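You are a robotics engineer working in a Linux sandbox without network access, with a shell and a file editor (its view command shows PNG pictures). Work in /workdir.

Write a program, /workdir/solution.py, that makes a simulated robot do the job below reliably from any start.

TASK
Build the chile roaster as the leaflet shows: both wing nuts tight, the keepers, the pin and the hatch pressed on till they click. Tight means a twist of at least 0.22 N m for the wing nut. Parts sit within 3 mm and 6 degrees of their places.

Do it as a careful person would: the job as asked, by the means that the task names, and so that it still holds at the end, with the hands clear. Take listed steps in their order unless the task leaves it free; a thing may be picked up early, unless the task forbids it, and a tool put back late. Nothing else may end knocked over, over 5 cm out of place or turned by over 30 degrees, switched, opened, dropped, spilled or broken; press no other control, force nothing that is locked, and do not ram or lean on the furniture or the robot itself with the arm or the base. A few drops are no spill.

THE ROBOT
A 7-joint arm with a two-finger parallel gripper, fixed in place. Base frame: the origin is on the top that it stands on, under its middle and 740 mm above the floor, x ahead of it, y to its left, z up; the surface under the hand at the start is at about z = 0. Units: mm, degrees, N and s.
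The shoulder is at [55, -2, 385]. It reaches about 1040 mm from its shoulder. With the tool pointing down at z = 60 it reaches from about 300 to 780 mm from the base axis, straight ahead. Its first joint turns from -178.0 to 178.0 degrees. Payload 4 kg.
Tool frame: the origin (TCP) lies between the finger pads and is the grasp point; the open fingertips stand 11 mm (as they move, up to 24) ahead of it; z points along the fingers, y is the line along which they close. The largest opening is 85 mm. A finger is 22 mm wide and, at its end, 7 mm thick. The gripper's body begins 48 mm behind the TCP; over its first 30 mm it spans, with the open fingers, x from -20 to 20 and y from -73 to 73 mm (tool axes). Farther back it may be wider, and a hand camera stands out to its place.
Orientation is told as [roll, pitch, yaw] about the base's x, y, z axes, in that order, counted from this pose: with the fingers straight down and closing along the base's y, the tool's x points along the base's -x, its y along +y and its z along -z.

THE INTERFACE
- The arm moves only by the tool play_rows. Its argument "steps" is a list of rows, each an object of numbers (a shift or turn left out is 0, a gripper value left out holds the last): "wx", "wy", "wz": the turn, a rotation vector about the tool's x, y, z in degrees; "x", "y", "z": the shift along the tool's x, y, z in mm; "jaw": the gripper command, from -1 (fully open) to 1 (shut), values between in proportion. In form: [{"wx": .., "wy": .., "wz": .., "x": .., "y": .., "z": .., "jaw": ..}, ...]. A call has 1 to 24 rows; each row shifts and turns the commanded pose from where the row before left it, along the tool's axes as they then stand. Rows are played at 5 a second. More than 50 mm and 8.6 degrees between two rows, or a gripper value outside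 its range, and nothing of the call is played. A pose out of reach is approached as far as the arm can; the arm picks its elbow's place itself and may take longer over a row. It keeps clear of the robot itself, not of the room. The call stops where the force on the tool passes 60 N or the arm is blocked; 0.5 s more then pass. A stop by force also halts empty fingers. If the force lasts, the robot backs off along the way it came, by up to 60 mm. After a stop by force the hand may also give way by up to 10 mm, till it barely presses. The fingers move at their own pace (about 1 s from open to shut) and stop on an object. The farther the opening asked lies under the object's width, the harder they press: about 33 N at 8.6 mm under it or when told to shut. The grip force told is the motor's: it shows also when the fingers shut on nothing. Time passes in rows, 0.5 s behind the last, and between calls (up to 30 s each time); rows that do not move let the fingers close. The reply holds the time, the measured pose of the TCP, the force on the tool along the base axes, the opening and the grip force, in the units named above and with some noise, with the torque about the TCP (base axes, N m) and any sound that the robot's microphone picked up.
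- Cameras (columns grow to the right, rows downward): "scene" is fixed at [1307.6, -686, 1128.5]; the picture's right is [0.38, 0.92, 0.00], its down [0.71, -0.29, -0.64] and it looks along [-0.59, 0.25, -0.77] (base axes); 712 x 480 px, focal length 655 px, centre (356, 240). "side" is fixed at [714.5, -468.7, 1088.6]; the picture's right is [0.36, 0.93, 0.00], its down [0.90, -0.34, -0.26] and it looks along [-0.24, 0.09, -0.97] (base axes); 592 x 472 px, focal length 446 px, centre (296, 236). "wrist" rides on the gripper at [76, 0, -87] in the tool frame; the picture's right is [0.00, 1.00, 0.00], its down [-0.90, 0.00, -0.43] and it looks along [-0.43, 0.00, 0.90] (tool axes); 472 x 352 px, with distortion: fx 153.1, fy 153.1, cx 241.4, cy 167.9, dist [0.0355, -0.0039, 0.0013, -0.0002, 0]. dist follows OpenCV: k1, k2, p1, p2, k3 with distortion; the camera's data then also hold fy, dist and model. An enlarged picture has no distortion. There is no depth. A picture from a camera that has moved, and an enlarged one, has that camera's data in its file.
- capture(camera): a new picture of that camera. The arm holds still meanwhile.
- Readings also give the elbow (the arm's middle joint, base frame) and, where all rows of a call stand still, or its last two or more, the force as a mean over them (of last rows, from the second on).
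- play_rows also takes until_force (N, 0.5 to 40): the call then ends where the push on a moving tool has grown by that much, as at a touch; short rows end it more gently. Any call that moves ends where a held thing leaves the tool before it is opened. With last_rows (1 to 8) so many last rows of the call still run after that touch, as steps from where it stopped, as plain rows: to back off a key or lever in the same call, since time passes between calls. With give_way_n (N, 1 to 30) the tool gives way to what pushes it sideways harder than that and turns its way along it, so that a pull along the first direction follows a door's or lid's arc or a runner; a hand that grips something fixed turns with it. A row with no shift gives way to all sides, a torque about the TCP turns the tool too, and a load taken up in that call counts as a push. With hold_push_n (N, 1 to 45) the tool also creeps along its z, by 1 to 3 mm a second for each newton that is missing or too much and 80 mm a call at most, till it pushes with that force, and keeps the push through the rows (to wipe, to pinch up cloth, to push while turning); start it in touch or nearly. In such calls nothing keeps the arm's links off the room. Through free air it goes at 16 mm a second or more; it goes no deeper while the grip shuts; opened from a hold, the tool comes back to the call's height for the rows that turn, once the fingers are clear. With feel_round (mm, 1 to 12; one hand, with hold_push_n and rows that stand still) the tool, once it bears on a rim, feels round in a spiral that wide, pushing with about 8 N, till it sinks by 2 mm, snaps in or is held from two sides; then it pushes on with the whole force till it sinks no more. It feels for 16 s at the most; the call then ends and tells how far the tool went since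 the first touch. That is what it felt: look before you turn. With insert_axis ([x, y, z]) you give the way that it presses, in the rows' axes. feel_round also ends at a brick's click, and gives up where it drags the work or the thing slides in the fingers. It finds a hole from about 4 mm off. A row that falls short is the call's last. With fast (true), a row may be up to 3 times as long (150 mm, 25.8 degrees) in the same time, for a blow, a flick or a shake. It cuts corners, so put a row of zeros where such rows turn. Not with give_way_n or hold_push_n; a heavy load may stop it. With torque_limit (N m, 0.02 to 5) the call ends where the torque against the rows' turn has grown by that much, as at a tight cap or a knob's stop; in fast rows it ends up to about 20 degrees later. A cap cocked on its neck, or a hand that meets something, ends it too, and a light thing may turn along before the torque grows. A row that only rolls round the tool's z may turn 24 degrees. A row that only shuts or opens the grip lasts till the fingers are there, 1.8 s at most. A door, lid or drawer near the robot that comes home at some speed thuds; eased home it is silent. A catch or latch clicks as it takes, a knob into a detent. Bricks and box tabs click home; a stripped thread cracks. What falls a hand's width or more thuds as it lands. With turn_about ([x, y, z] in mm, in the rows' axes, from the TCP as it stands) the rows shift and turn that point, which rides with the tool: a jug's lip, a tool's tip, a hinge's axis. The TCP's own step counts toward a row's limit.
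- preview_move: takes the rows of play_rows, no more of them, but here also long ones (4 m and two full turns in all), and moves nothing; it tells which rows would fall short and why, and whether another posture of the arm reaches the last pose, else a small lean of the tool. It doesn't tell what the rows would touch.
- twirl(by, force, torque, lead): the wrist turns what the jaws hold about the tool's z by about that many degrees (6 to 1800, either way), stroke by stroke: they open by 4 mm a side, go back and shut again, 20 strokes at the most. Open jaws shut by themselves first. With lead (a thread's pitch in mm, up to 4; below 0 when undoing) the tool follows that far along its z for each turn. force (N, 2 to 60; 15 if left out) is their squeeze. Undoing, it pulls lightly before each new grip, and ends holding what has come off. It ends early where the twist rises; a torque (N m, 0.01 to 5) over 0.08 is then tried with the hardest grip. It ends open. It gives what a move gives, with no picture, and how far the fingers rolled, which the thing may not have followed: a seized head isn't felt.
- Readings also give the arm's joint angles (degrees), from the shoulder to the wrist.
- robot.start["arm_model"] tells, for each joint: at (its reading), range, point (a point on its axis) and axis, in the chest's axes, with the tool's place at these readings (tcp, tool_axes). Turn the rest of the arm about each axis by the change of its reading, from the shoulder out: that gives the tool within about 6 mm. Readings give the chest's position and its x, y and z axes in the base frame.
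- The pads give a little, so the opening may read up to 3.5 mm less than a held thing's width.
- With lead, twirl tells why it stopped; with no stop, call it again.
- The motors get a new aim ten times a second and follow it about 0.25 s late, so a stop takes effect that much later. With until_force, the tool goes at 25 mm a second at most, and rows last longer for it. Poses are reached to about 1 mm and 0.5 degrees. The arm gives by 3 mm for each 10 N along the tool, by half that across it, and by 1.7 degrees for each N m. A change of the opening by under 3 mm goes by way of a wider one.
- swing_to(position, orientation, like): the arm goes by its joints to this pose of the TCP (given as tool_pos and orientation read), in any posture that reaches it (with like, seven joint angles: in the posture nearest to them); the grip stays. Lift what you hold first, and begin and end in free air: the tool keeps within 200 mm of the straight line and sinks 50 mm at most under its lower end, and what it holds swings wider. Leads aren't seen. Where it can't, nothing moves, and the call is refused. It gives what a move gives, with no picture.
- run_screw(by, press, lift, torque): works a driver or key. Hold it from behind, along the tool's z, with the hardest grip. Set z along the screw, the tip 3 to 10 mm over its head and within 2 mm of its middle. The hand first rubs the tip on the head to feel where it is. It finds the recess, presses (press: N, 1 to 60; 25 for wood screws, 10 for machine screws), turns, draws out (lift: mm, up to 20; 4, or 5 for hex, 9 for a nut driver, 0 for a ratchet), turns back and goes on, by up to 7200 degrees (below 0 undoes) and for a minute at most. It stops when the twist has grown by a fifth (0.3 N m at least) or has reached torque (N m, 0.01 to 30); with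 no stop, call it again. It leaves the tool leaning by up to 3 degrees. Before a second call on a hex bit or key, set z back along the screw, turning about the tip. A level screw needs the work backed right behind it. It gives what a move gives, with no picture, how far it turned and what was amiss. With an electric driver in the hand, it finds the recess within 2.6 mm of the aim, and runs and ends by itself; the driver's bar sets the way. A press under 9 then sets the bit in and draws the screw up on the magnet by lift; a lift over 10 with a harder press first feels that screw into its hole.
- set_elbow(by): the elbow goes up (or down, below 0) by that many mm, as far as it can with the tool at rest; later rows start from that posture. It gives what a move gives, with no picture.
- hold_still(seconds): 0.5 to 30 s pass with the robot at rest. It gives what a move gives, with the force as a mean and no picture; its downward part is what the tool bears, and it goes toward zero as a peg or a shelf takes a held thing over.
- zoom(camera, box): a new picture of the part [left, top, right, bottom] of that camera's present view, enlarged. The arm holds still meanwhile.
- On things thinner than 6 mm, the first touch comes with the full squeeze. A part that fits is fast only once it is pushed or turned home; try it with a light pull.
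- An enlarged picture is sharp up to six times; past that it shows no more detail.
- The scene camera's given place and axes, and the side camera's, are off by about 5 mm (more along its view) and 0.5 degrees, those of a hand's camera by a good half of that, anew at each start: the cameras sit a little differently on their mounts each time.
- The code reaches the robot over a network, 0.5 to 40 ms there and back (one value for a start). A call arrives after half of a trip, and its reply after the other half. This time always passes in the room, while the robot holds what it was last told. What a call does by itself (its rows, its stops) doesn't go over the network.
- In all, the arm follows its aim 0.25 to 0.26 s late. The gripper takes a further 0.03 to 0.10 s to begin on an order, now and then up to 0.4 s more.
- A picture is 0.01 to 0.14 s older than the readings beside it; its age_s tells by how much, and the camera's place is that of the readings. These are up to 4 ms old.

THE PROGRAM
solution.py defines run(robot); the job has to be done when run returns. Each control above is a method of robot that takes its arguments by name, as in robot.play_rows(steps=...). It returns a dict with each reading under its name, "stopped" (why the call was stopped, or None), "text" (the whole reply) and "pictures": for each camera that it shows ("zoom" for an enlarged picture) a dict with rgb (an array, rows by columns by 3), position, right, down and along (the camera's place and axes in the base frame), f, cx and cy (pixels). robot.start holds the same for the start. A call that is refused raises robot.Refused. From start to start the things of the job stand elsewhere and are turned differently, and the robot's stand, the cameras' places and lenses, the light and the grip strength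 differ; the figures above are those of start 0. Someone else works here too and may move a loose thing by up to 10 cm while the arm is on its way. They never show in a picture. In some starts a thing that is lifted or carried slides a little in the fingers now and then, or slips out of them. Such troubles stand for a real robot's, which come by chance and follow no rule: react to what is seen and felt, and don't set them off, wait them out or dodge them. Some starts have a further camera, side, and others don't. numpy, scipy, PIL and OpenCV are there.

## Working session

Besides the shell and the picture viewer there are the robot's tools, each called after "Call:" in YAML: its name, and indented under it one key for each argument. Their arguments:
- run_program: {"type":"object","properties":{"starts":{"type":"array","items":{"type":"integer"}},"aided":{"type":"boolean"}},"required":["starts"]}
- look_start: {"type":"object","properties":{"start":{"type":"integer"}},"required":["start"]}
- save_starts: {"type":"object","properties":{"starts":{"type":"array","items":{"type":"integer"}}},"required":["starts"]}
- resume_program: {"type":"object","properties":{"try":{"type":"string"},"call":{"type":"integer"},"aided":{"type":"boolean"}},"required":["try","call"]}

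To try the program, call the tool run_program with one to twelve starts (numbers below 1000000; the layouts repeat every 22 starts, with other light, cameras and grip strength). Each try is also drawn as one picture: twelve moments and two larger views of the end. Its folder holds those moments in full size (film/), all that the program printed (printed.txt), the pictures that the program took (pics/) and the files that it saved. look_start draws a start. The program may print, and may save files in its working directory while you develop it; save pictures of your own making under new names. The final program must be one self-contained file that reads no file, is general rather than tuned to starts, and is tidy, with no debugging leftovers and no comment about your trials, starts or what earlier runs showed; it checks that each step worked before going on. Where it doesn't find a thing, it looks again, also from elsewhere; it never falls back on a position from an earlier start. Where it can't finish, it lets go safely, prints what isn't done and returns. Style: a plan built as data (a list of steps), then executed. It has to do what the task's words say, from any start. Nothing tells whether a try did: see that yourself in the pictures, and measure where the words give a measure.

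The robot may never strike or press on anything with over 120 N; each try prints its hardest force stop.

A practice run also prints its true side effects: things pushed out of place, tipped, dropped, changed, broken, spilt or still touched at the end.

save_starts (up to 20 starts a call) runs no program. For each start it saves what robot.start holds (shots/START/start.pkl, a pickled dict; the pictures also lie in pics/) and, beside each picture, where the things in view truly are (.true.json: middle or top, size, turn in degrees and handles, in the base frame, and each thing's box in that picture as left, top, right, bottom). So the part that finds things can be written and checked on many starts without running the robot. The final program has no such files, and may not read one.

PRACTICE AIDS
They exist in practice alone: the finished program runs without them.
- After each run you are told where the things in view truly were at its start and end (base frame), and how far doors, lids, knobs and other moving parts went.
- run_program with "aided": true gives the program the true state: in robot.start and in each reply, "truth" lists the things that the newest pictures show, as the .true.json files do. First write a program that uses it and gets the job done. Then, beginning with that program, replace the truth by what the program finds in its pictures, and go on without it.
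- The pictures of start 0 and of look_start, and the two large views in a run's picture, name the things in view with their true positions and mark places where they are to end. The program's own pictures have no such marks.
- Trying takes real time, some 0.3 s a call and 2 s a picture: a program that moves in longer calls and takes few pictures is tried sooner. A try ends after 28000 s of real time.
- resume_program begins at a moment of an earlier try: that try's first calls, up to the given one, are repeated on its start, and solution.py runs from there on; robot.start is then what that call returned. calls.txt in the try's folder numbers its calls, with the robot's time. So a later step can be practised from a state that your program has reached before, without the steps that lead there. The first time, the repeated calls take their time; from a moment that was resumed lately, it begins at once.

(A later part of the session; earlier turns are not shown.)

```bash
cd /workdir && cat src/h_skills.py
```

```text
# ----------------------------------------------------------------------------
# Fetching a part and fitting it, and setting things right after a setback.
# ----------------------------------------------------------------------------

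GIVE = 0.7           # the arm gives by up to so many mm for each N
HOME = 3.5           # a part that stops this near to its place is taken to be in


class Fitter:
    """parts: what is fitted so far, by name; clicked: those held by a catch; jobs: the work on each nut.

    The part in hand goes from source to goal.
    """

    def __init__(self, robot):
        self.cell = Cell(robot)
        self.arm, self.eyes = self.cell.arm, Eyes(self.cell)
        self.survey, self.parts, self.clicked, self.jobs = Survey(self.eyes), {}, [], {}
        self.grip = self.source = self.goal = self.holder_home = None
        self.heard, self.begun = 0, set()

    def carry_on(self):
        """Notes where the held thing is now, and checks that it is still held."""
        thing = self.cell.held
        thing.pose = self.arm.pose @ self.cell.in_hand
        if self.arm.is_empty or "left the tool" in (self.arm.stopped or ""):
            raise Setback(f"the {thing.kind} slipped out")

    def present_grip(self):
        return replace(self.grip, pose=inverse(self.cell.in_hand))

    def take_hold(self, thing):
        cell, arm, grip = self.cell, self.arm, self.grip
        arm.open(grip.width + grip.spare)
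        cell.travel(thing.pose @ grip.pose @ shift(0, 0, -STAND_OFF))
        if not thing.host:
            self.eyes.confirm(thing)
        tool = thing.pose @ grip.pose
        arm.move(tool @ shift(0, 0, 10 - STAND_OFF))
        arm.line(tool, 5, rest=1, until_force=6)
        if apart(arm.pose, tool)[0] < 4:
            arm.shut()
        note("gripped", arm.width, grip.width, (inverse(tool) @ arm.pose)[:3, 3], arm.force)
        if arm.is_empty or abs(arm.width - grip.width) > 3.5:
            self.open_and_leave()
            if not thing.host:
                cell.things.remove(thing)
            raise Setback(f"the fingers missed the {thing.kind}")
        cell.in_hand = shift((inverse(arm.pose) @ tool)[:3, 3] * (1, 0, 1)) @ inverse(grip.pose)

    def open_and_leave(self):
        self.arm.open(self.grip.width + self.grip.spare)
        self.cell.held = None
        self.arm.move(self.arm.pose @ shift(0, 0, -STAND_OFF), 15, rest=2)

    def pick(self, thing):
        """Grips the thing and lifts it off its station, but not into anything that stands over it."""
        cell, arm = self.cell, self.arm
        self.take_hold(thing)
        cell.held = thing
        path = [shift(-self.source.way * up) @ arm.aim for up in np.arange(1.5, self.source.stroke + 16, 2)]
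        rooms = [cell.room(cell.moving(tool), 4) for tool in path] + [-np.inf]
        top = next(i for i, room in enumerate(rooms) if room > 0 and rooms[i + 1] < min(room - 0.2, 3) or i == len(path) - 1)
        arm.move(path[top], 10, rest=2)

    def stops(self, thing, rests, spots=4, step=45):
        """Stations on the table where the thing may be put down to be gripped anew.

        A keeper and a lying pin are lower than a slanted fingertip, so they are let go just over the table.
        """
        cell, stations = self.cell, []
        for (cost, spot), rest, yaw in itertools.product(cell.free_spots(thing, spots), rests, range(0, 360, step)):
            rolls = thing.kind == "pin" and abs(rest[2, 2]) < 0.5
            spins, slack = range(0, 360, 30) if rolls else [0], 8.5 * (rolls or thing.kind == "keeper")
            place = shift(*spot, 0) @ turn(Z, yaw) @ rest
            stations += [Station(cell.one("stand"), place @ turn(Z, spin), stroke=10, cost=cost, slack=slack) for spin in spins]
        return [station for station in stations if cell.room([(thing.shape, station.pose)], 8, [thing]) >= 8]

    def shifts(self, thing):
        """Moves over the table after which a thing can be gripped, or at least drawn nearer, with their costs."""
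        cell, inward = self.cell, unit((SHOULDER - thing.middle) * (1, 1, 0))

        def is_open(start, move):
            return cell.room([(thing.shape, shift(start + t * move) @ thing.pose) for t in np.arange(1, 7) / 6], 3, [thing]) >= 3

        for move in prism([point for radius in (30, 50, 80, 130) for point in circle(radius, n=18)], 2, [0]):
            cost = cell.spot_costs(thing, (thing.middle + move)[None, :2], -30)[0]
            if cost < np.inf and is_open(0, move):
                ends = [shift(move - short * unit(move)) @ turn_about(thing.middle, Z, angle) @ thing.pose
                        for short, angle in ((8, 0), (18, 15), (18, -15))]
                misses = sum(not can_grip(cell, thing, end) for end in ends)
                if misses < 3 or any(is_open(move, apply(turn(Z, angle), 130 * inward)) for angle in (0, 25, -25)):
                    yield cost + 1.7 * misses, move

    def shoves(self, thing):
        """Ways to shift a thing with the shut fingertips: the tool at the start and the move, the best first."""
        cell, hand, tools = self.cell, hand_at(0), []
        aside = cross(unit((thing.middle - SHOULDER) * (1, 1, 0)), Z)
        for lean, slant, spin in itertools.product(range(0, 70, 10), range(-32, 33, 8), (0, 90, -90)):
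            tool = turn(Z, slant) @ turn(aside, lean) @ frame(aside, -Z) @ turn(Z, spin)
            tool = placed(tool, thing.middle - apply(tool, (0, 0, tip_reach(0))))
            tool = shift(0, 0, 3 - lowest([(hand, tool)])) @ tool
            if cell.can_reach(tool) and apply(tool, (0, 0, tip_reach(0)))[2] < 14:
                tools.append(((lean / 40) ** 2 + abs(slant) / 60 + abs(spin) / 200, tool))
        pairs = itertools.product(tools, self.shifts(thing))
        for (_, tool), (_, move) in sorted(pairs, key=lambda pair: pair[0][0] + pair[1][0]):
            while posture(tool) is not None and gap(hand, tool, thing.shape, thing.pose, 5) < 5:
                tool = shift(-2 * unit(move)) @ tool
            path = [shift(share * move + up * Z) @ tool for share in (0, 1, 0.4, 0.7) for up in (0, 30)]
            if all(cell.room([(hand, step)], 4, [thing]) >= 4 and cell.can_reach(step) for step in path):
                yield tool, move

    def shove(self, things):
        """Shifts one of these things, which no grip can take as they lie, to a better place; it is then to be found anew."""
        cell, arm = self.cell, self.arm
        for thing, tool, move in ((thing, *shove) for thing in things for shove in self.shoves(thing)):
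            arm.shut()
            cell.travel(shift(0, 0, 30) @ tool)
            if arm.line(tool, 5, until_force=4):
                arm.line(shift(move + Z) @ tool, 5, until_force=9)
            note("shove", move, arm.pose[:3, 3] - tool[:3, 3], angle_between(tool[:3, 2], -Z), arm.force, arm.stopped)
            arm.move(shift(30 * Z - 4 * unit(move)) @ arm.pose, 10)
            return cell.things.remove(thing)
        if not self.make_way(things[0]):
            cell.things.remove(things[0])

    def make_way(self, thing):
        """Sets the holder aside if it is bare and stands next to this thing; returns whether it did."""
        for holder in self.cell.every("holder"):
            bare = self.cell.room([(holder.shape, holder.pose)], 3, [holder]) >= 3
            if bare and self.holder_home is None and 0 < norm(holder.middle - thing.middle) < 200:
                self.holder_home = Station(self.cell.one("stand"), holder.pose, stroke=10)
                self.fetch("holder", self.stops(holder, [ORIGIN]))
                self.put_down(self.goal)
                return True
        return False

    def put_holder_back(self):
        holders, home = self.cell.every("holder"), self.holder_home
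        if home and not any(max(apart(holder.pose, home.pose)) < 12 for holder in holders):
            self.fetch("holder", [home])
            self.put_down(home)

    def routes(self, things, goals, makeshift):
        """For each thing that can be taken to a goal: the cost, the first grip, where that leads, the start and the thing."""
        for thing in things:
            source = Station(self.cell.one("stand"), thing.pose, stroke=6)
            if apart(thing.pose, goals[0].pose)[0] < goals[0].stroke:
                source = replace(goals[0], place=inverse(goals[0].host.pose) @ thing.pose)
            rests = FIRM_RESTS[thing.kind]
            if makeshift and thing.lies_flat:
                rests = [*rests, shift(-thing.middle * (1, 1, 0)) @ thing.pose]
            stops = self.stops(thing, rests, 8, 15) if makeshift else self.stops(thing, rests)
            with contextlib.suppress(Setback):
                yield *find_route(self.cell, thing, source, stops, goals, makeshift), source, thing

    def fetch(self, kind, goals):
        """Takes the handiest loose part of this kind, with a grip that suits one of the goals."""
        loose = [thing for thing in self.cell.every(kind) if not thing.host]
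        if not loose:
            raise Setback(f"no {kind} is found")
        loose = [thing for thing in loose if apart(thing.pose, goals[0].pose)[0] < 60] or loose
        for _ in range(5):
            routes = list(self.routes(loose, goals, False)) or list(self.routes(loose, goals, True))
            if not routes:
                break
            _, self.grip, self.goal, self.source, thing = min(routes, key=lambda route: route[0])
            note("route", kind, _, "lean", angle_between((thing.pose @ self.grip.pose)[:3, 2], -Z), angle_between((self.goal.pose @ self.grip.pose)[:3, 2], -Z), self.grip.width, self.grip.spare, self.goal in goals, thing.pose[2, :3], self.goal.pose[2, :3])
            self.pick(thing)
            if self.goal in goals:
                return thing
            self.put_down(self.goal)
            loose = [thing]
        self.shove(loose)
        raise Setback(f"no grip leads the {kind} to its place")

    def tool_for(self, station, short):
        return shift(-station.way * short) @ station.pose @ inverse(self.cell.in_hand)

    def offset(self, station):
        """How far the held thing is short of the station, and beside the way there."""
        self.carry_on()
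        miss = self.cell.held.pose[:3, 3] - station.pose[:3, 3]
        return -miss @ station.way, miss - station.way * (miss @ station.way)

    def hover(self, station):
        """A pose of the tool short of the station, raised as far as need be for its camera to see what it holds."""
        cell, options = self.cell, []
        for up in (0, 25, 50):
            tool = shift(0, 0, up) @ self.tool_for(station, station.stroke + 14)
            cell.held.pose = tool @ cell.in_hand
            if not up or cell.can_reach(tool):
                options.append((self.eyes.share_seen("wrist", cell.held, tool) - up / 300, up, tool))
        note("hover", [option[0] for option in options])
        return max(options)[2]

    def centre_on(self, station, onward, aside=0 * X):
        """Moves the held thing onward, and most of the way to the station's axis or to a line this far aside of it."""
        self.arm.move(shift(station.way * onward + 0.7 * (aside - self.offset(station)[1])) @ self.arm.aim, 5, rest=1)

    def bring(self, station):
        """Takes the held thing to just short of where it goes in, by what the cameras see of both."""
        cell = self.cell
        cell.travel(self.hover(station))
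        self.carry_on()
        self.eyes.sight()
        if awkwardness(cell, cell.held, station, self.present_grip(), -2) is None:
            raise Setback(f"the {cell.held.kind} has slid too far in the fingers")
        self.arm.move(self.tool_for(station, station.stroke + 7), 8, rest=1)
        for _ in range(2):
            self.centre_on(station, 2)
        note("over", self.offset(station))

    def push(self, station, force, past, stride=2.5, **options):
        """Moves the held thing in until it meets this force or is this far past its place; returns how far short it is."""
        arm = self.arm
        arm.line(shift(station.way * (self.offset(station)[0] + past)) @ arm.aim, stride, until_force=force, **options)
        note("pushed", force, self.offset(station), arm.force, arm.width, arm.stopped and arm.stopped[18:50])
        return self.offset(station)[0]

    def let_go(self, lead):
        """Opens the fingers with the tool's aim this far ahead of the tool, and draws back."""
        self.arm.move(placed(self.arm.aim, self.arm.pose[:3, 3] + lead), rest=1)
        self.carry_on()
        self.open_and_leave()

    def put_down(self, station):
        """Lowers the held thing until it bears, or the fingertips all but touch the table."""
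        thing = self.cell.held
        release = replace(station, slack=0).release(thing.shape, self.grip) or station
        self.cell.travel(self.tool_for(release, station.stroke + 20))
        self.push(release, 2.5, min(8, lowest([(hand_at(self.arm.width), self.tool_for(release, 0))]) - 0.5))
        self.let_go(0 * Z)
        thing.pose = shift((thing.pose - release.pose)[:3, 3] * (1, 1, 0)) @ station.pose
        self.eyes.confirm(thing)

    def has_clicked(self):
        """Whether the part that is being put in was last heard to click."""
        return self.arm.sounds[self.heard:][-1:] in (["snap"], ["click"])

    def side_steps(self, station):
        """Lifts the held part off the rim where it has caught, and sets it over a new spot each time that it's asked."""
        ring = prism(circle(1.4, n=7)[[0, 3, 6, 2, 5, 1, 4]], 2, [0])
        for aside in [0 * X, *apply(frame(station.pose[:3, 1], station.way), ring)]:
            self.centre_on(station, -2.5, aside)
            self.centre_on(station, 0.5, aside)
            yield True

    def press_home(self, station, click):
        """Presses the held part in, trying and feeling for its place if need be; returns whether it is in."""
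        arm, side_steps = self.arm, self.side_steps(station)
        short = self.push(station, 4, 5)
        while short > station.stroke - 3.5 and next(side_steps, False):
            short = self.push(station, 3, 5, 1.5)
        if short > HOME and not self.has_clicked():
            arm.press(station.way, 9, feel_round=3)
            short = self.offset(station)[0]
            note("felt", self.offset(station), arm.force, arm.stopped, arm.sounds)
        for force in (10, 16, 26):
            if click and not self.has_clicked() and -HOME - 1.5 < short < HOME + 3:
                short = self.push(station, force, min(short, 0) + 2 + force * GIVE)
        return self.has_clicked() if click else abs(short) < HOME

    def relieve(self, station, unloaded):
        """Yields to what pushes the held part across its way."""
        arm = self.arm
        for _ in range(4):
            arm.follow([arm.aim], rest=2)
            load = arm.force - unloaded
            load -= station.way * (load @ station.way)
            note("  load", load @ station.pose[:3, :3], self.offset(station)[1] @ station.pose[:3, :3])
            if norm(load) < 1.2:
                return
            arm.move(shift(0.25 * load) @ arm.aim)

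    def slide_home(self, station):
        """Slides the held part, which meets no stop, to its place; returns whether it is there."""
        arm, side_steps = self.arm, self.side_steps(station)
        arm.follow([arm.aim], rest=3)
        unloaded, short = arm.force, self.offset(station)[0]
        for _ in range(16):
            before, short = short, self.push(station, 2.5, 0, 1.5)
            self.relieve(station, unloaded)
            caught = before - short < 0.7 and short > station.stroke - 6
            if abs(short) < 0.8 or caught and not next(side_steps, False):
                break
        note("slid", self.offset(station))
        return abs(self.offset(station)[0]) < 2

    def draw_back(self, station):
        self.arm.move(shift(-station.way * (station.stroke + 14 - self.offset(station)[0])) @ self.arm.aim, 5)

    def insert(self, station, step):
        for _ in range(3):
            self.bring(station)
            self.heard = len(self.arm.sounds)
            if self.slide_home(station) if step.slides else self.press_home(station, step.click):
                return
            self.draw_back(station)
        raise Setback(f"the {step.kind} doesn't go in")

    def mount(self, step):
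        cell, host = self.cell, self.parts[step.host]
        goals = [Station(host, step.place @ turn(Z, angle), step.along, step.stroke) for angle in step.twins]
        if host.kind == "drum":
            self.level(host, 2.5 if step in self.begun else 6)
        self.begun.add(step)
        if all(thing.host for thing in cell.every(step.kind)):
            cell.things.append(Thing(step.kind, goals[0].pose))
            self.eyes.inspect(cell.things[-1], goals[0])
        thing = self.fetch(step.kind, goals)
        station = self.goal
        self.insert(station, step)
        self.let_go(station.way * 1.8 * step.click)
        if host.kind == "drum":
            self.eyes.examine(host)
        self.eyes.inspect(thing, station)
        off = norm(apply(thing.pose, [0 * X, thing.shape.middle]) - apply(station.pose, [0 * X, thing.shape.middle])).min()
        axis = 0 if step.kind == "drum" else 2
        tilt = angle_between(thing.pose[:3, axis], station.pose[:3, axis])
        note("sits", off, tilt, self.arm.sounds[self.heard:])
        if not (off < HOME and tilt < 7 + 4 * step.slides or off < 10 and self.has_clicked()):
            raise Setback(f"the {step.kind} doesn't sit right")
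        thing.pose, thing.host, self.parts[step.name] = station.pose, host, thing
        self.clicked += [thing] * step.click

    def steer(self, thing, place):
        """Grips the drum or a part of it, turns the drum level by it and lets it go at this place on the drum, if a grip allows."""
        cell, drum = self.cell, self.parts["drum"]
        level = drum.pose @ turn(X, -drum.lean)
        start, goal = (Station(thing, inverse(thing.pose) @ pose, stroke=0) for pose in (thing.pose, level @ place))
        try:
            self.grip = find_route(cell, thing, start, [], [goal])[1]
        except Setback:
            return False
        self.take_hold(thing)
        self.arm.line(level @ place @ inverse(cell.in_hand), 1.5, rest=2)
        self.open_and_leave()
        cell.move(drum, level)
        return True

    def set_true(self, crank):
        """Sets the crank right where it has shifted or turned as it was let go; it always droops a little."""
        eyes, drum = self.eyes, crank.host
        place, hub = inverse(drum.pose) @ crank.pose, 7.5 * X
        for _ in range(3):
            views = eyes.examine(drum)
            eyes.come_to_see(crank)
            guesses = [drum.pose @ place @ turn(Y, 4) @ turn(X, angle) for angle in (0, 7, -7)]
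            body = eyes.refit(crank, views + eyes.close_ups(crank, 12), (6, 4, 4, 2, 1, 1), guesses, axes=drum.pose[:3, :3], pivot=hub)
            error = inverse(drum.pose @ place) @ body.pose
            note("true", apply(error, hub) - hub, rotvec(error), drum.lean, body.support, body.samples)
            if body.support < 0.7:
                return
            crank.pose = body.pose
            if abs(apply(error, hub) - hub)[0] < 1.5 and abs(rotvec(error)[2]) < 2 and abs(drum.lean) < 5 or not self.steer(crank, place):
                return

    def level(self, drum, within):
        """Turns the open drum until its opening is uppermost."""
        self.eyes.examine(drum)
        for _ in range(3):
            note("lean", drum.lean)
            if abs(drum.lean) < within or not self.steer(drum, ORIGIN):
                return
            self.eyes.examine(drum)

    def steady(self, hatch):
        """Turns the hatch uppermost, and lays the axle's ends against opposite sides of the forks so that it doesn't roll away."""
        drum = hatch.host
        pressed = shift(0, 0, -1.3) @ inverse(drum.pose) @ hatch.pose
        self.eyes.examine(drum)
        for askew in (2.5, -2.5) * 4:
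            note("lean", drum.lean)
            if not self.steer(hatch, turn(Z, askew) @ pressed):
                return
            self.secure()
            self.eyes.examine(drum)
            before = drum.lean
            self.arm.follow([self.arm.aim], rest=23)
            self.eyes.examine(drum)
            note("lean", before, "then", drum.lean)
            if abs(drum.lean) < 3.5 and abs(drum.lean - before) < 1:
                return

    def press_again(self, thing):
        """Presses on the top of a fitted part with the shut fingertips."""
        cell, arm = self.cell, self.arm
        station = Station(thing, ORIGIN, stroke=0)
        tips = [shift(0, 0, thing.shape.high[2]) @ turn(Z, spin) @ turn(Y, lean) @ DOWN @ shift(0, 0, -tip_reach(0))
                for lean in (0, 10, -10) for spin in range(0, 360, 45)]
        tip = next((tip for tip in tips if awkwardness(cell, thing, station, Grip(tip, 0, 0, 0), 3) is not None), None)
        if tip is None:
            raise Setback(f"there is no room to press the {thing.kind}")
        arm.shut()
        cell.travel(shift(0, 0, 12) @ thing.pose @ tip)
        arm.line(shift(0, 0, -9) @ thing.pose @ tip, 1.5, until_force=8)
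        note("pressed", thing.kind, (arm.pose @ inverse(tip) @ inverse(thing.pose))[:3, 3], arm.force, arm.sounds)
        arm.move(shift(0, 0, 25) @ arm.pose, 10)

    def secure(self):
        """Presses the parts that have clicked again while one is heard to have come loose; returns whether all hold."""
        def all_hold():
            return len(self.arm.sounds) - 2 * self.arm.sounds.count("pop") >= len(self.clicked)

        for thing in reversed(self.clicked):
            if not all_hold():
                self.press_again(thing)
        return all_hold()

    def set_aside(self):
        """Puts the held thing down: in a firm rest if its grip allows that, else where it was, else in any rest."""
        cell, thing, grip = self.cell, self.cell.held, self.present_grip()

        def leaning(station):
            return angle_between((station.pose @ grip.pose)[:3, 2], -Z)

        was = [self.source] if self.source is not self.goal and self.source.host.kind == "stand" else []
        for stations in (self.stops(thing, FIRM_RESTS[thing.kind]), was, self.stops(thing, OTHER_RESTS[thing.kind])):
            for station in sorted(stations, key=lambda station: station.cost + (leaning(station) / 32) ** 2):
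                if leaning(station) < STEEPEST and awkwardness(cell, thing, station.release(thing.shape, grip), grip, 0.3) is not None:
                    return self.put_down(station)
        hanging = self.arm.pose @ cell.in_hand
        low = lowest([(thing.shape, hanging)])
        self.put_down(Station(cell.one("stand"), placed(hanging, (*cell.free_spots(thing)[0][1], hanging[2, 3] - low))))

    def rise(self):
        """Takes the hand straight up, as far as it can, clear of all that stands on the table."""
        arm = self.arm
        for rise in np.arange(ALL_CLEAR + 70 - lowest(self.cell.moving(arm.pose)), 5, -25):
            if self.cell.can_reach(shift(0, 0, rise) @ arm.pose):
                return arm.line(shift(0, 0, rise) @ arm.pose, 5, until_force=15)

    def empty_hand(self):
        """Puts down what the hand holds, or notes where it has dropped, and takes the hand clear."""
        cell, arm, thing, goal = self.cell, self.arm, self.cell.held, self.goal
        if thing:
            arm.shut()
            beyond = apart(arm.pose @ cell.in_hand, goal.pose)[0] - goal.stroke
            caught = abs(arm.width - self.grip.width) > 3.5 and cell.room([(hand_at(arm.width), arm.pose)], 2) < 2
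            if caught:
                self.open_and_leave()
            if caught or arm.is_empty:
                cell.held = None
                if beyond < 30 and goal.host.kind != "stand":
                    with contextlib.suppress(Setback):
                        self.eyes.inspect(thing, goal)
                else:
                    cell.things.remove(thing)
            else:
                if beyond < 5:
                    self.draw_back(goal)
                self.set_aside()
        self.rise()

    def recover(self):
        place = self.arm.pose[:3, 3]
        if self.grip:
            self.grip.cost += 1
        self.empty_hand()
        self.survey.recheck(place)
```

```bash
cd /workdir && cat src/e_cell.py src/d_arm.py src/j_plan.py
```

```text
# ----------------------------------------------------------------------------
# The work cell: where things are, what is free, and how the hand gets about.
# ----------------------------------------------------------------------------

ALL_CLEAR = 135      # nothing of the kit stands this high on the table
OPEN = 32            # the hand swings only when it is this far from everything
LATTICE = 20.0       # the step of the search for a way out of a tight place


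@dataclass(eq=False)
class Thing:
    """host is what it is fitted to, if anything."""
    kind: str
    pose: np.ndarray
    host: object = None

    @property
    def shape(self):
        return SHAPES[self.kind]

    @property
    def middle(self):
        return apply(self.pose, self.shape.middle)

    @property
    def corners(self):
        return apply(self.pose, self.shape.corners)

    @property
    def lean(self):
        """How far it is rolled about its x axis."""
        return np.degrees(np.arcsin(self.pose[2, 1]))

    @property
    def lies_flat(self):
        """Whether it is in one of its usual rests on the table."""
        rests = FIRM_RESTS[self.kind] + OTHER_RESTS[self.kind]
        return any(norm(rest[2, :3] - self.pose[2, :3]) < 0.03 and abs(rest[2, 3] - self.pose[2, 3]) < 1.5 for rest in rests)


def lowest(shapes):
    return min(apply(pose, shape.corners)[:, 2].min() for shape, pose in shapes)


def hand_at(width, whole=True):
    return make_hand(int(np.clip(round(width), 0, 85)), whole)


class Cell:
    """held is the thing in the fingers and in_hand its pose in the tool frame."""

    def __init__(self, robot):
        self.robot, self.arm = robot, Arm(robot)
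        self.things = [Thing("stand", np.eye(4))]
        self.held, self.in_hand, self.table = None, None, None

    def every(self, kind):
        return [thing for thing in self.things if thing.kind == kind]

    def one(self, kind):
        return self.every(kind)[0]

    def scenery(self, *but):
        return [(thing.shape, thing.pose) for thing in self.things if thing not in but]

    def move(self, thing, pose):
        """Notes a new pose of a thing, and so of all that is fitted to it."""
        for other in self.things:
            if other.host is thing:
                self.move(other, pose @ inverse(thing.pose) @ other.pose)
        thing.pose = pose

    def moving(self, tool):
        """The shapes that go along with the tool."""
        shapes = [(hand_at(self.arm.width), tool)]
        return shapes + [(self.held.shape, tool @ self.in_hand)] if self.held else shapes

    def room(self, shapes, within, skip=()):
        """How near these shapes come to anything on the table, if nearer than within."""
        things = [thing for thing in self.things if thing is not self.held and thing not in skip]
        middles, radii = np.array([thing.middle for thing in things]), [thing.shape.radius for thing in things]
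        for shape, pose in shapes:
            for i in np.flatnonzero(shape.distance(apply(inverse(pose), middles)) - radii < within):
                within = gap(shape, pose, things[i].shape, things[i].pose, within)
                if within <= 0:
                    return within
        return within

    def note_table(self):
        """Notes what is known to be table top: all between the things that stand on it."""
        points = [thing.middle for thing in self.things]
        points += [corner for kind in ("base", "leaflet") for corner in self.one(kind).corners if corner[2] < 15]
        self.table = ConvexHull(np.array(points)[:, :2]).equations

    def inside(self, points):
        """How far within the known table top these points are."""
        return -(points[:, :2] @ self.table[:, :2].T + self.table[:, 2]).max(1)

    def spot_costs(self, thing, spots, margin=12):
        """How cramped, how near the table's edge and how hard to reach each of these places is for the thing."""
        inside, points = self.inside(spots), np.c_[spots, np.full(len(spots), 12)]
        room = np.min([other.shape.distance(apply(inverse(other.pose), points)) for other in self.things if other is not thing], 0)
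        cost = np.maximum(0, 70 + thing.shape.radius - room) / 25 + np.maximum(0, 60 - inside) / 25
        cost += ((norm(spots - SHOULDER[:2]) - 500) / 170) ** 2
        return np.where((inside > margin) & (room > (thing.shape.high - thing.shape.low).min() / 2 + 10), cost, np.inf)

    def free_spots(self, thing, count=1):
        """The best places to put the thing down, well apart, each with its cost."""
        grid = np.mgrid[-200:800:20, -700:700:20].reshape(2, -1).T
        cost, spots = self.spot_costs(thing, grid), []
        while len(spots) < count and cost.min() < np.inf:
            spots.append((cost.min(), grid[cost.argmin()]))
            cost[norm(grid - spots[-1][1]) < 100] = np.inf
        return spots

    def behind(self, q):
        """How far the elbow, the wrist or the tool reach into the unseen room behind the leaflet."""
        _, fore, tool = link_poses(q)
        depths = apply(inverse(self.one("leaflet").pose), [SHOULDER, fore[:3, 3], *apply(tool, [(0, 0, 0), (0, 0, -WRIST)])])[:, 1]
        return depths[1:].max() - max(depths[0] + 60, 110)

    def arm_is_free(self, q, allowance=0.0):
        """Whether the arm keeps clear of the things on the table; the robot itself minds its stand."""
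        forearm = [(LINKS[1], link_poses(q)[1])]
        return self.behind(q) < allowance and lowest(forearm) > 20 and self.room(forearm, 12, self.every("stand")) >= 12

    def can_reach(self, tool):
        q = posture(tool)
        return q is not None and self.arm_is_free(q)

    def line_is_free(self, start, goal):
        """Whether a straight move keeps clear; at its ends it may be as near to things as they are."""
        distance, angle = apart(start, goal)
        ends = [self.room(self.moving(end), 12) for end in (start, goal)]
        near = np.array([2, 4, 6.5]) / max(distance, 14)
        for t in [*near[:3 * (ends[0] < 12)], *np.linspace(0, 1, int(distance / 9 + angle / 8) + 3)[1:-1]]:
            margin = min(12, ends[0] + 0.05 * t * distance, ends[1] + 0.05 * (1 - t) * distance) - 1
            margin = max(margin, 0.1) if min(ends) > 0.1 else margin
            shapes = self.moving(blend(start, goal, t))
            if self.room(shapes, 12) < margin or lowest(shapes) < -1:
                return False
        return True

    def way_out(self, tool, level):
        """Poses that lead in straight moves from this one into the open, with all over this level; None if there are none."""
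        floor, start = lowest(self.moving(tool)), self.room(self.moving(tool), OPEN)
        least, order, seen = min(2.5, max(start - 0.5, min(start, 0.1))), itertools.count(), set()
        queue = [(0, 0, 0, (0, 0, 0), [], False)]
        while queue and len(seen) < 250:
            *_, cost, node, path, in_reach = heapq.heappop(queue)
            pose = shift(LATTICE * np.array(node)) @ tool
            if node in seen or in_reach and not self.can_reach(pose):
                continue
            room = self.room(self.moving(pose), OPEN)
            if path and (room < least or not self.line_is_free(path[-1], pose)):
                continue
            seen.add(node)
            path, in_reach = [*path, pose], self.can_reach(pose)
            if room >= OPEN and floor + LATTICE * node[2] >= level and (in_reach or not any(node)):
                return self.straightened(path)
            for step in itertools.product((-1, 0, 1), (-1, 0, 1), (0, 1)):
                after, spent = tuple(np.add(node, step)), cost + norm(np.array(step, float)) * (1 + max(0, 10 - room) / 5)
                rest = max(0, (level - floor) / LATTICE - after[2]) + (OPEN - room) / LATTICE
                heapq.heappush(queue, (spent + 2 * rest, next(order), spent, after, path, in_reach))
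        return None

    def straightened(self, path):
        """The path without the corners that can be cut."""
        for i in range(len(path) - 1, 1, -1):
            if self.line_is_free(path[0], path[i]) and all(self.can_reach(blend(path[0], path[i], t)) for t in (0.3, 0.6)):
                return [path[0], *self.straightened(path[i:])]
        return [path[0], *self.straightened(path[1:])] if len(path) > 2 else path

    def swing_is_free(self, first, last):
        allowance = max(0.0, self.behind(first)) + 20
        for q in np.linspace(first, last, int(np.abs(last - first).max() / 3) + 2):
            shapes = self.moving(link_poses(q)[2])
            if lowest(shapes) < 30 or self.room(shapes, OPEN) < OPEN - 8 or not self.arm_is_free(q, allowance):
                return False
        return True

    def wrist_follows(self, goal):
        """Whether a straight move leads smoothly to the goal's own posture."""
        q, path = self.arm.joints, [posture(blend(self.arm.pose, goal, t)) for t in (0.25, 0.5, 0.75, 1)]
        for step in path:
            if step is None or abs(roll(akin(step, q)) - roll(q)) > 75:
                return False
            q = akin(step, q)
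        return q is path[-1] and abs(self.arm.joints[2]) < 40

    def glide(self, goal, stride=35.0, rest=1):
        """A straight move in free air. Where the elbow would swing out too far by itself, it is raised first and halfway."""
        arm, end = self.arm, followed(self.arm.joints, goal)
        if abs(end[2]) > 30 and end[0] < MAST_AZIMUTH - 15 and not self.arm_is_free(end, -50):
            for share in (0, 0.5):
                arm.move(blend(arm.aim, goal, share), stride)
                note("  elbow", arm.joints.round(), end.round())
                arm.raise_elbow()
                note("  raised", arm.joints.round(), arm.stopped)
        arm.move(goal, stride, rest)

    def travel(self, goal, rest=2):
        """Takes the tool to the goal: straight if that is near and free, else up, across and down."""
        arm = self.arm
        distance, angle = apart(arm.pose, goal)
        if distance < 170 and angle < 125 and self.wrist_follows(goal) and self.line_is_free(arm.pose, goal):
            return self.glide(goal, rest=rest)
        for level in range(ALL_CLEAR if distance > 150 else 55, 440, 40):
            out, into = self.way_out(arm.pose, level), self.way_out(goal, level)
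            if not out or not into or posture(goal) is None:
                break
            for pose in out[1:]:
                self.glide(pose, 30)
            last = akin(posture(into[-1]), posture(goal))
            note("  way", level, len(out), len(into), arm.joints.round(), last.round())
            if self.swing_is_free(arm.joints, last):
                self.swing(last)
                for pose in into[-2:0:-1]:
                    self.glide(pose, 20)
                return self.glide(goal, rest=rest)
        raise NoWay("there is no free way for the arm")

    def swing(self, last):
        """Goes by the joints to this posture, in stages, and by straight moves where the robot won't swing."""
        arm = self.arm
        stages = np.linspace(arm.joints, last, int(np.abs(last - arm.joints)[[0, 4]].max() / 50) + 2)
        for first, q in zip(stages, stages[1:]):
            if not arm.swing(link_poses(q)[2], q):
                for step in np.linspace(first, q, int(np.abs(q - first).max() / 25) + 2)[1:]:
                    arm.move(link_poses(step)[2])


# ----------------------------------------------------------------------------
# The arm: its postures, and the robot's controls told in poses.
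# ----------------------------------------------------------------------------

SHOULDER = np.array([60.0, 0.0, 385.0])
UPPER_ARM, FOREARM, WRIST = 420.8, 314.4, 309.5
DOWN = np.diag([-1.0, 1.0, -1.0, 1.0])
LINKS = [Shape([("steel", lathe([(start, 52), (length + 40, 52)], 2, n=8))], step=20)
         for start, length in ((0, UPPER_ARM), (-40, FOREARM))]
MAST_AZIMUTH = 84    # the upper arm keeps to this side of the mast on the stand


class Setback(Exception):
    """Something didn't go as planned; the step may be tried again."""


class NoWay(Setback):
    """The arm has stopped in free air because it sees no way on."""


def link_poses(q):
    """The poses of the upper arm, the forearm and the tool at these joint angles."""
    upper = shift(SHOULDER) @ turn(Z, q[0]) @ turn(Y, q[1])
    fore = upper @ shift(0, 0, UPPER_ARM) @ turn(Z, -q[2]) @ turn(Y, q[3])
    wrist = fore @ shift(0, 0, FOREARM) @ turn(Z, -q[4]) @ turn(Y, q[5])
    return upper, fore, wrist @ turn(Z, 180 - q[6]) @ shift(0, 0, WRIST)


def flipped(q):
    """The other posture of the wrist that gives the same pose."""
    return np.r_[q[:4], wrap(q[4] + 180), -q[5], wrap(q[6] + 180)]


def akin(q, like):
    """Of the two postures of the wrist, the one nearer to this."""
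    return q if like is None else min(q, flipped(q), key=lambda option: norm(option - like))


def posture(tool):
    """Joint angles that reach this pose with the elbow as high as the mast allows, or None."""
    reach = apply(tool, (0, 0, -WRIST)) - SHOULDER
    span, line = norm(reach), unit(reach)
    if not 255 < span < 724 or norm(reach[:2]) < 200:
        return None
    along = (UPPER_ARM ** 2 - FOREARM ** 2 + span ** 2) / (2 * span)
    up = np.sqrt(UPPER_ARM ** 2 - along ** 2) * unit(Z - line * line[2])
    for swivel in range(0, 61, 6):
        elbow = along * line + apply(turn(line, swivel), up)
        q1, q2 = np.degrees(np.arctan2(elbow[1], elbow[0])), angle_between(elbow, Z)
        if q1 < MAST_AZIMUTH:
            break
    else:
        return None
    upper = turn(Z, q1) @ turn(Y, q2)
    fore = (reach - elbow) @ upper[:3, :3]
    q3, q4 = np.degrees(np.arctan2(-fore[1], fore[0])), angle_between(fore, Z)
    M = inverse(upper @ turn(Z, -q3) @ turn(Y, q4)) @ tool
    q5, q6 = -np.degrees(np.arctan2(M[1, 2], M[0, 2])), angle_between(M[:3, 2], Z)
    q7 = -np.degrees(np.arctan2(-M[2, 1], M[2, 0]))
    q = np.array([q1, q2, q3, q4, q5, q6, q7])
    q = flipped(q) if abs(q5) > 110 else q
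    return q if abs(q[2]) < 90 and abs(q[5]) < 112 and abs(q[6]) < 166 else None


def followed(q, goal):
    """The posture in which a straight move to the goal ends: the robot turns its joints as little as it can."""
    def error(start, end):
        return np.r_[(end - start)[:3, 3] / 5, rotvec(end @ inverse(start))]

    first = link_poses(q)[2]
    for share in [*np.linspace(0, 1, int(norm(error(first, goal)) / 4) + 2)[1:], 1]:
        tool = link_poses(q)[2]
        J = np.transpose([error(tool, link_poses(q + 0.01 * joint)[2]) / 0.01 for joint in np.eye(7)])
        q = q + J.T @ np.linalg.solve(J @ J.T + 1e-3 * np.eye(6), error(tool, blend(first, goal, share)))
    return q


def roll(q):
    """How far the hand is rolled from the forearm."""
    return q[6] + q[4] * np.cos(np.radians(q[5]))


def jaw_for(width):
    return float(np.clip(1 - width / 42.5, -1, 1))


class Arm:
    """pose is the measured pose of the tool and aim the commanded one; sounds lists the catches heard to take or give."""

    def __init__(self, robot):
        self.robot, self.sounds = robot, []
        self.take(robot.start)

    @property
    def is_empty(self):
        """Whether the fingers have shut on nothing."""
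        return self.width < 1.5

    def take(self, reply, aim=None):
        self.reply, self.stopped = reply, reply["stopped"]
        self.pose = shift(reply["tool_pos"])
        self.pose[:3, :3] = Rotation.from_euler("xyz", reply["orientation"], degrees=True).as_matrix() @ DOWN[:3, :3]
        self.aim = self.pose if aim is None or self.stopped else aim
        self.joints, self.width = np.array(reply["joint angles"]), reply["width"]
        self.force = np.array(reply.get("mean force", reply["ft_force"]), float)
        self.torque = np.array(reply["wrist_torque"])
        self.sounds += re.findall("snap|click|pop", " ".join(re.findall("(?m)^heard:.*", reply["text"])))
        for line in re.findall("(?m)^heard:.*", reply["text"]): note("HEARD", line)

    def follow(self, poses, rest=0, widths=(), **options):
        """Plays one row to each pose, the first ones with these openings; returns whether none was stopped."""
        poses, rows = [self.aim, *poses] + [poses[-1]] * rest, []
        for before, after in zip(poses, poses[1:]):
            step = inverse(before) @ after
            rows.append(dict(zip(("x", "y", "z", "wx", "wy", "wz"), np.r_[step[:3, 3], rotvec(step)].round(4).tolist())))
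        for row, width in zip(rows, widths):
            row["jaw"] = jaw_for(width)
        for first in range(0, len(rows), 24):
            self.take(self.robot.play_rows(steps=rows[first:first + 24], **options), poses[:first + 25][-1])
            if self.stopped:
                return False
        return True

    def line(self, goal, stride=35.0, rest=0, **options):
        distance, angle = apart(self.aim, goal)
        count = int(max(distance / stride, angle / 8.2)) + 1
        return self.follow([blend(self.aim, goal, (i + 1) / count) for i in range(count)], rest, **options)

    def move(self, goal, stride=35.0, rest=0, **options):
        """A straight move that is expected to meet nothing."""
        if not self.line(goal, stride, rest, **options):
            raise Setback(f"a move was stopped ({self.stopped})")

    def swing(self, goal, like):
        orientation = Rotation.from_matrix((goal @ DOWN)[:3, :3]).as_euler("xyz", degrees=True)
        try:
            self.take(self.robot.swing_to(position=goal[:3, 3].tolist(), orientation=orientation.tolist(),
                                          like=like.tolist()), goal)
        except self.robot.Refused:
            return False
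        if self.stopped:
            raise Setback(f"a swing was stopped ({self.stopped})")
        note("  swung off by", (self.joints - like).round()) if np.abs(self.joints - like).max() > 12 else 0
        return True

    def raise_elbow(self):
        with contextlib.suppress(self.robot.Refused):
            self.take(self.robot.set_elbow(by=200), self.aim)

    def open(self, width):
        self.take(self.robot.play_rows(steps=[{"jaw": jaw_for(width)}]), self.aim)

    def shut(self):
        self.open(0)

    def press(self, way, force, rows=5, **options):
        """Pushes along way with this force."""
        axis = (way @ self.aim[:3, :3]).tolist()
        self.take(self.robot.play_rows(steps=[{"z": 0}] * rows, hold_push_n=force, insert_axis=axis, **options))

    def links(self):
        return list(zip(LINKS, link_poses(self.joints)))


# ----------------------------------------------------------------------------
# The plan, in the leaflet's order. Left and right are as the leaflet shows them.
# ----------------------------------------------------------------------------


@dataclass(eq=False)
class TakeStock:
    name: str

    def do(self, fitter):
        fitter.survey.begin()
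        fitter.parts[self.name] = fitter.cell.one("base")


@dataclass(eq=False)
class Fit:
    """Puts a part at its place in the host's frame, going in by stroke. twins: turns about its z that fit alike."""
    name: str
    kind: str
    host: str
    place: np.ndarray
    stroke: float
    twins: tuple = (0,)
    along: np.ndarray = field(default_factory=lambda: -Z)
    click: bool = False
    slides: bool = False

    def do(self, fitter):
        fitter.secure()
        fitter.mount(self)


@dataclass(eq=False)
class Tighten:
    name: str
    nut: str

    def do(self, fitter):
        nut = fitter.parts.pop(self.nut)
        try:
            fitter.jobs.setdefault(nut, NutJob(fitter, nut)).run()
        finally:
            if nut in fitter.cell.things:
                fitter.parts[self.nut] = nut
        fitter.parts[self.name] = nut
        print(f"The {self.nut} took a twist of {fitter.jobs[nut].tightness:.2f} N m.")


@dataclass(eq=False)
class Touch:
    """A finishing touch to a fitted part by one of the fitter's skills; it isn't tried again after a setback."""
    name: str
    skill: object
    part: str

    def do(self, fitter):
        fitter.parts[self.name] = None
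        self.skill(fitter, fitter.parts[self.part])


@dataclass(eq=False)
class TidyUp:
    name: str

    def do(self, fitter):
        fitter.put_holder_back()
        fitter.parts[self.name] = None


@dataclass(eq=False)
class Secure:
    name: str

    def do(self, fitter):
        if not fitter.secure():
            raise Setback("a part that came loose doesn't click again")
        fitter.parts[self.name] = None


ON_FOOT = SEAT @ shift(0, 0, THREAD) @ turn(Z, 10)
ON_FORK = shift(FORK_X - STUD_X, 0, KEEPER_Z - PLATE_TOP)
PLAN = [
    TakeStock("base"),
    Fit("left upright", "upright", "base", turn(Z, 180) @ shift(STUD_X, 0, PLATE_TOP), 18),
    Fit("right upright", "upright", "base", shift(STUD_X, 0, PLATE_TOP), 18),
    Fit("left wing nut", "nut", "left upright", ON_FOOT, 8, (0, 180)),
    Tighten("tightening the left wing nut", "left wing nut"),
    Fit("right wing nut", "nut", "right upright", ON_FOOT, 8, (0, 180)),
    Tighten("tightening the right wing nut", "right wing nut"),
    Fit("flame spreader", "spreader", "base", shift(0, 0, PLATE_TOP), 12, (0, 180)),
    Fit("drum", "drum", "base", shift(0, 0, AXLE_Z), 25),
    Fit("left keeper", "keeper", "left upright", ON_FORK, 12, (0, 180), click=True),
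    Fit("right keeper", "keeper", "right upright", ON_FORK, 12, (0, 180), click=True),
    Fit("crank", "crank", "drum", shift(HUB_X, 0, 0), 35, along=-X, slides=True),
    Touch("setting the crank true", Fitter.set_true, "crank"),
    Fit("linch pin", "pin", "drum", shift(HOLE_X, 0, -9.9), 15, range(0, 360, 30), click=True),
    Fit("hatch", "hatch", "drum", shift(0, 0, 38.9), 8, (0, 180), click=True),
    Secure("making sure of the clicks"),
    Touch("turning the hatch uppermost", Fitter.steady, "hatch"),
    Secure("making sure of the clicks once more"),
    TidyUp("leaving the holder where it stood"),
]


def run(robot):
    fitter, setbacks, troubled = begin(robot), collections.Counter(), False
    while todo := [step for step in PLAN if step.name not in fitter.parts]:
        step = todo[0]
        if setbacks[step.name] >= 8 or sum(setbacks.values()) >= 30:
            break
        try:
            if troubled and fitter.parts:
                fitter.recover()
            save(fitter, step.name)
            step.do(fitter)
            troubled = False
        except Exception as trouble:
            note_trace(trouble)
            print(f"{step.name}: {trouble}")
            note("SETBACK", step.name, trouble)
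            setbacks[step.name] += 1
            troubled = True
    for _ in range(3 * bool(fitter.parts)):
            fitter.empty_hand()
            break
    print("Not done: " + ", ".join(step.name for step in todo) if todo else "The roaster is built.")
```

```bash
cd /workdir && grep -n "crank" runs/059_start42/log.txt | cut -c1-190 | head -50; tail -5 runs/059_start42/log.txt | cut -c1-200
```

```text
18:31 spot crank 0.69 [909.75 -371.48 35.05] [0 0 1]
514:1442 CHECKPOINT crank 1441.8 cpu 55 rss 366
522:1461 route crank 21.26 lean 44.96 44.96 15 22 False [0 0 1] [0 0 1]
524:1468 fit166 crank d [0.37 0.7 0.01] r [0.17 -0.03 0.55] sup 0.99 140 
528:1492 fit167 crank d [-5.95 3.92 -0] r [0 0.01 0.82] sup 0.09 121 
529:1492 fit168 crank d [-4.75 3.94 -0.17] r [2.46 1.48 0.49] sup 0.21 468 
530:1492 SETBACK crank the crank isn't where it was
539:1503 spot crank 0.77 [658.29 -109.47 10.1] [0 -1 0.04]
540:1503 CHECKPOINT crank 1502.6 cpu 61 rss 366
557:1562 route crank 43.86 lean 2.18 2.16 15 22 False [0 -1 0.04] [0 -1 0.04]
559:1574 fit181 crank d [0.05 0.12 0.01] r [0.02 -0.01 0.36] sup 0.92 173 
562:1590 fit182 crank d [0.07 -0.27 0.01] r [-0 -0 -0.5] sup 0.92 173 
563:1590 route crank 29.19 lean 30.07 60.72 18.4 22 False [-0 -1 0.04] [0.98 0 0.21]
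564:1596 fit183 crank d [-0.9 0.13 0.02] r [-0.03 0.04 -0.98] sup 0.88 185 
567:1614 fit184 crank d [0.32 0.13 -0] r [0.02 -0.03 -0.05] sup 0.81 185 
568:1614 fit185 crank d [-0.28 -0.51 0.64] r [0.41 0.02 0.57] sup 0.87 534 
569:1614 route crank 6.25 lean 49.46 40.92 18.4 22 True [0.98 0 0.21] [0 0.01 1]
576:1635 fit186 crank d [0.45 0.23 -0.01] r [-0.01 -0.01 -1.33] sup 0.86 173 
580:1645 fit188 crank d [-0.4 0.32 -0.4] r [0.82 0.82 -0.32] sup 0.87 408 
581:1645 SETBACK crank the crank has slid too far in the fingers
592:1659 SETBACK crank there is no free way for the arm
601:1659 SETBACK crank there is no free way for the arm
610:1661 SETBACK crank there is no free way for the arm
619:1662 SETBACK crank there is no free way for the arm
628:1663 SETBACK crank there is no free way for the arm
637:1665 SETBACK crank there is no free way for the arm
1669   way 255 1 2 [-12 36 -19 62 38 115 -6] [0 35 -0 99 -96 -27 79]
1669   way 295 1 2 [-12 36 -19 62 38 115 -6] [0 31 0 97 -108 -28 92]
1669   way 335 1 2 [-12 36 -19 62 38 115 -6] [0 28 -0 93 -118 -30 104]
1669   way 375 1 2 [-12 36 -19 62 38 115 -6] [0 26 -0 89 -127 -34 115]
1669   way 415 1 2 [-12 36 -19 62 38 115 -6] [0 24 0 85 -134 -38 123]
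```

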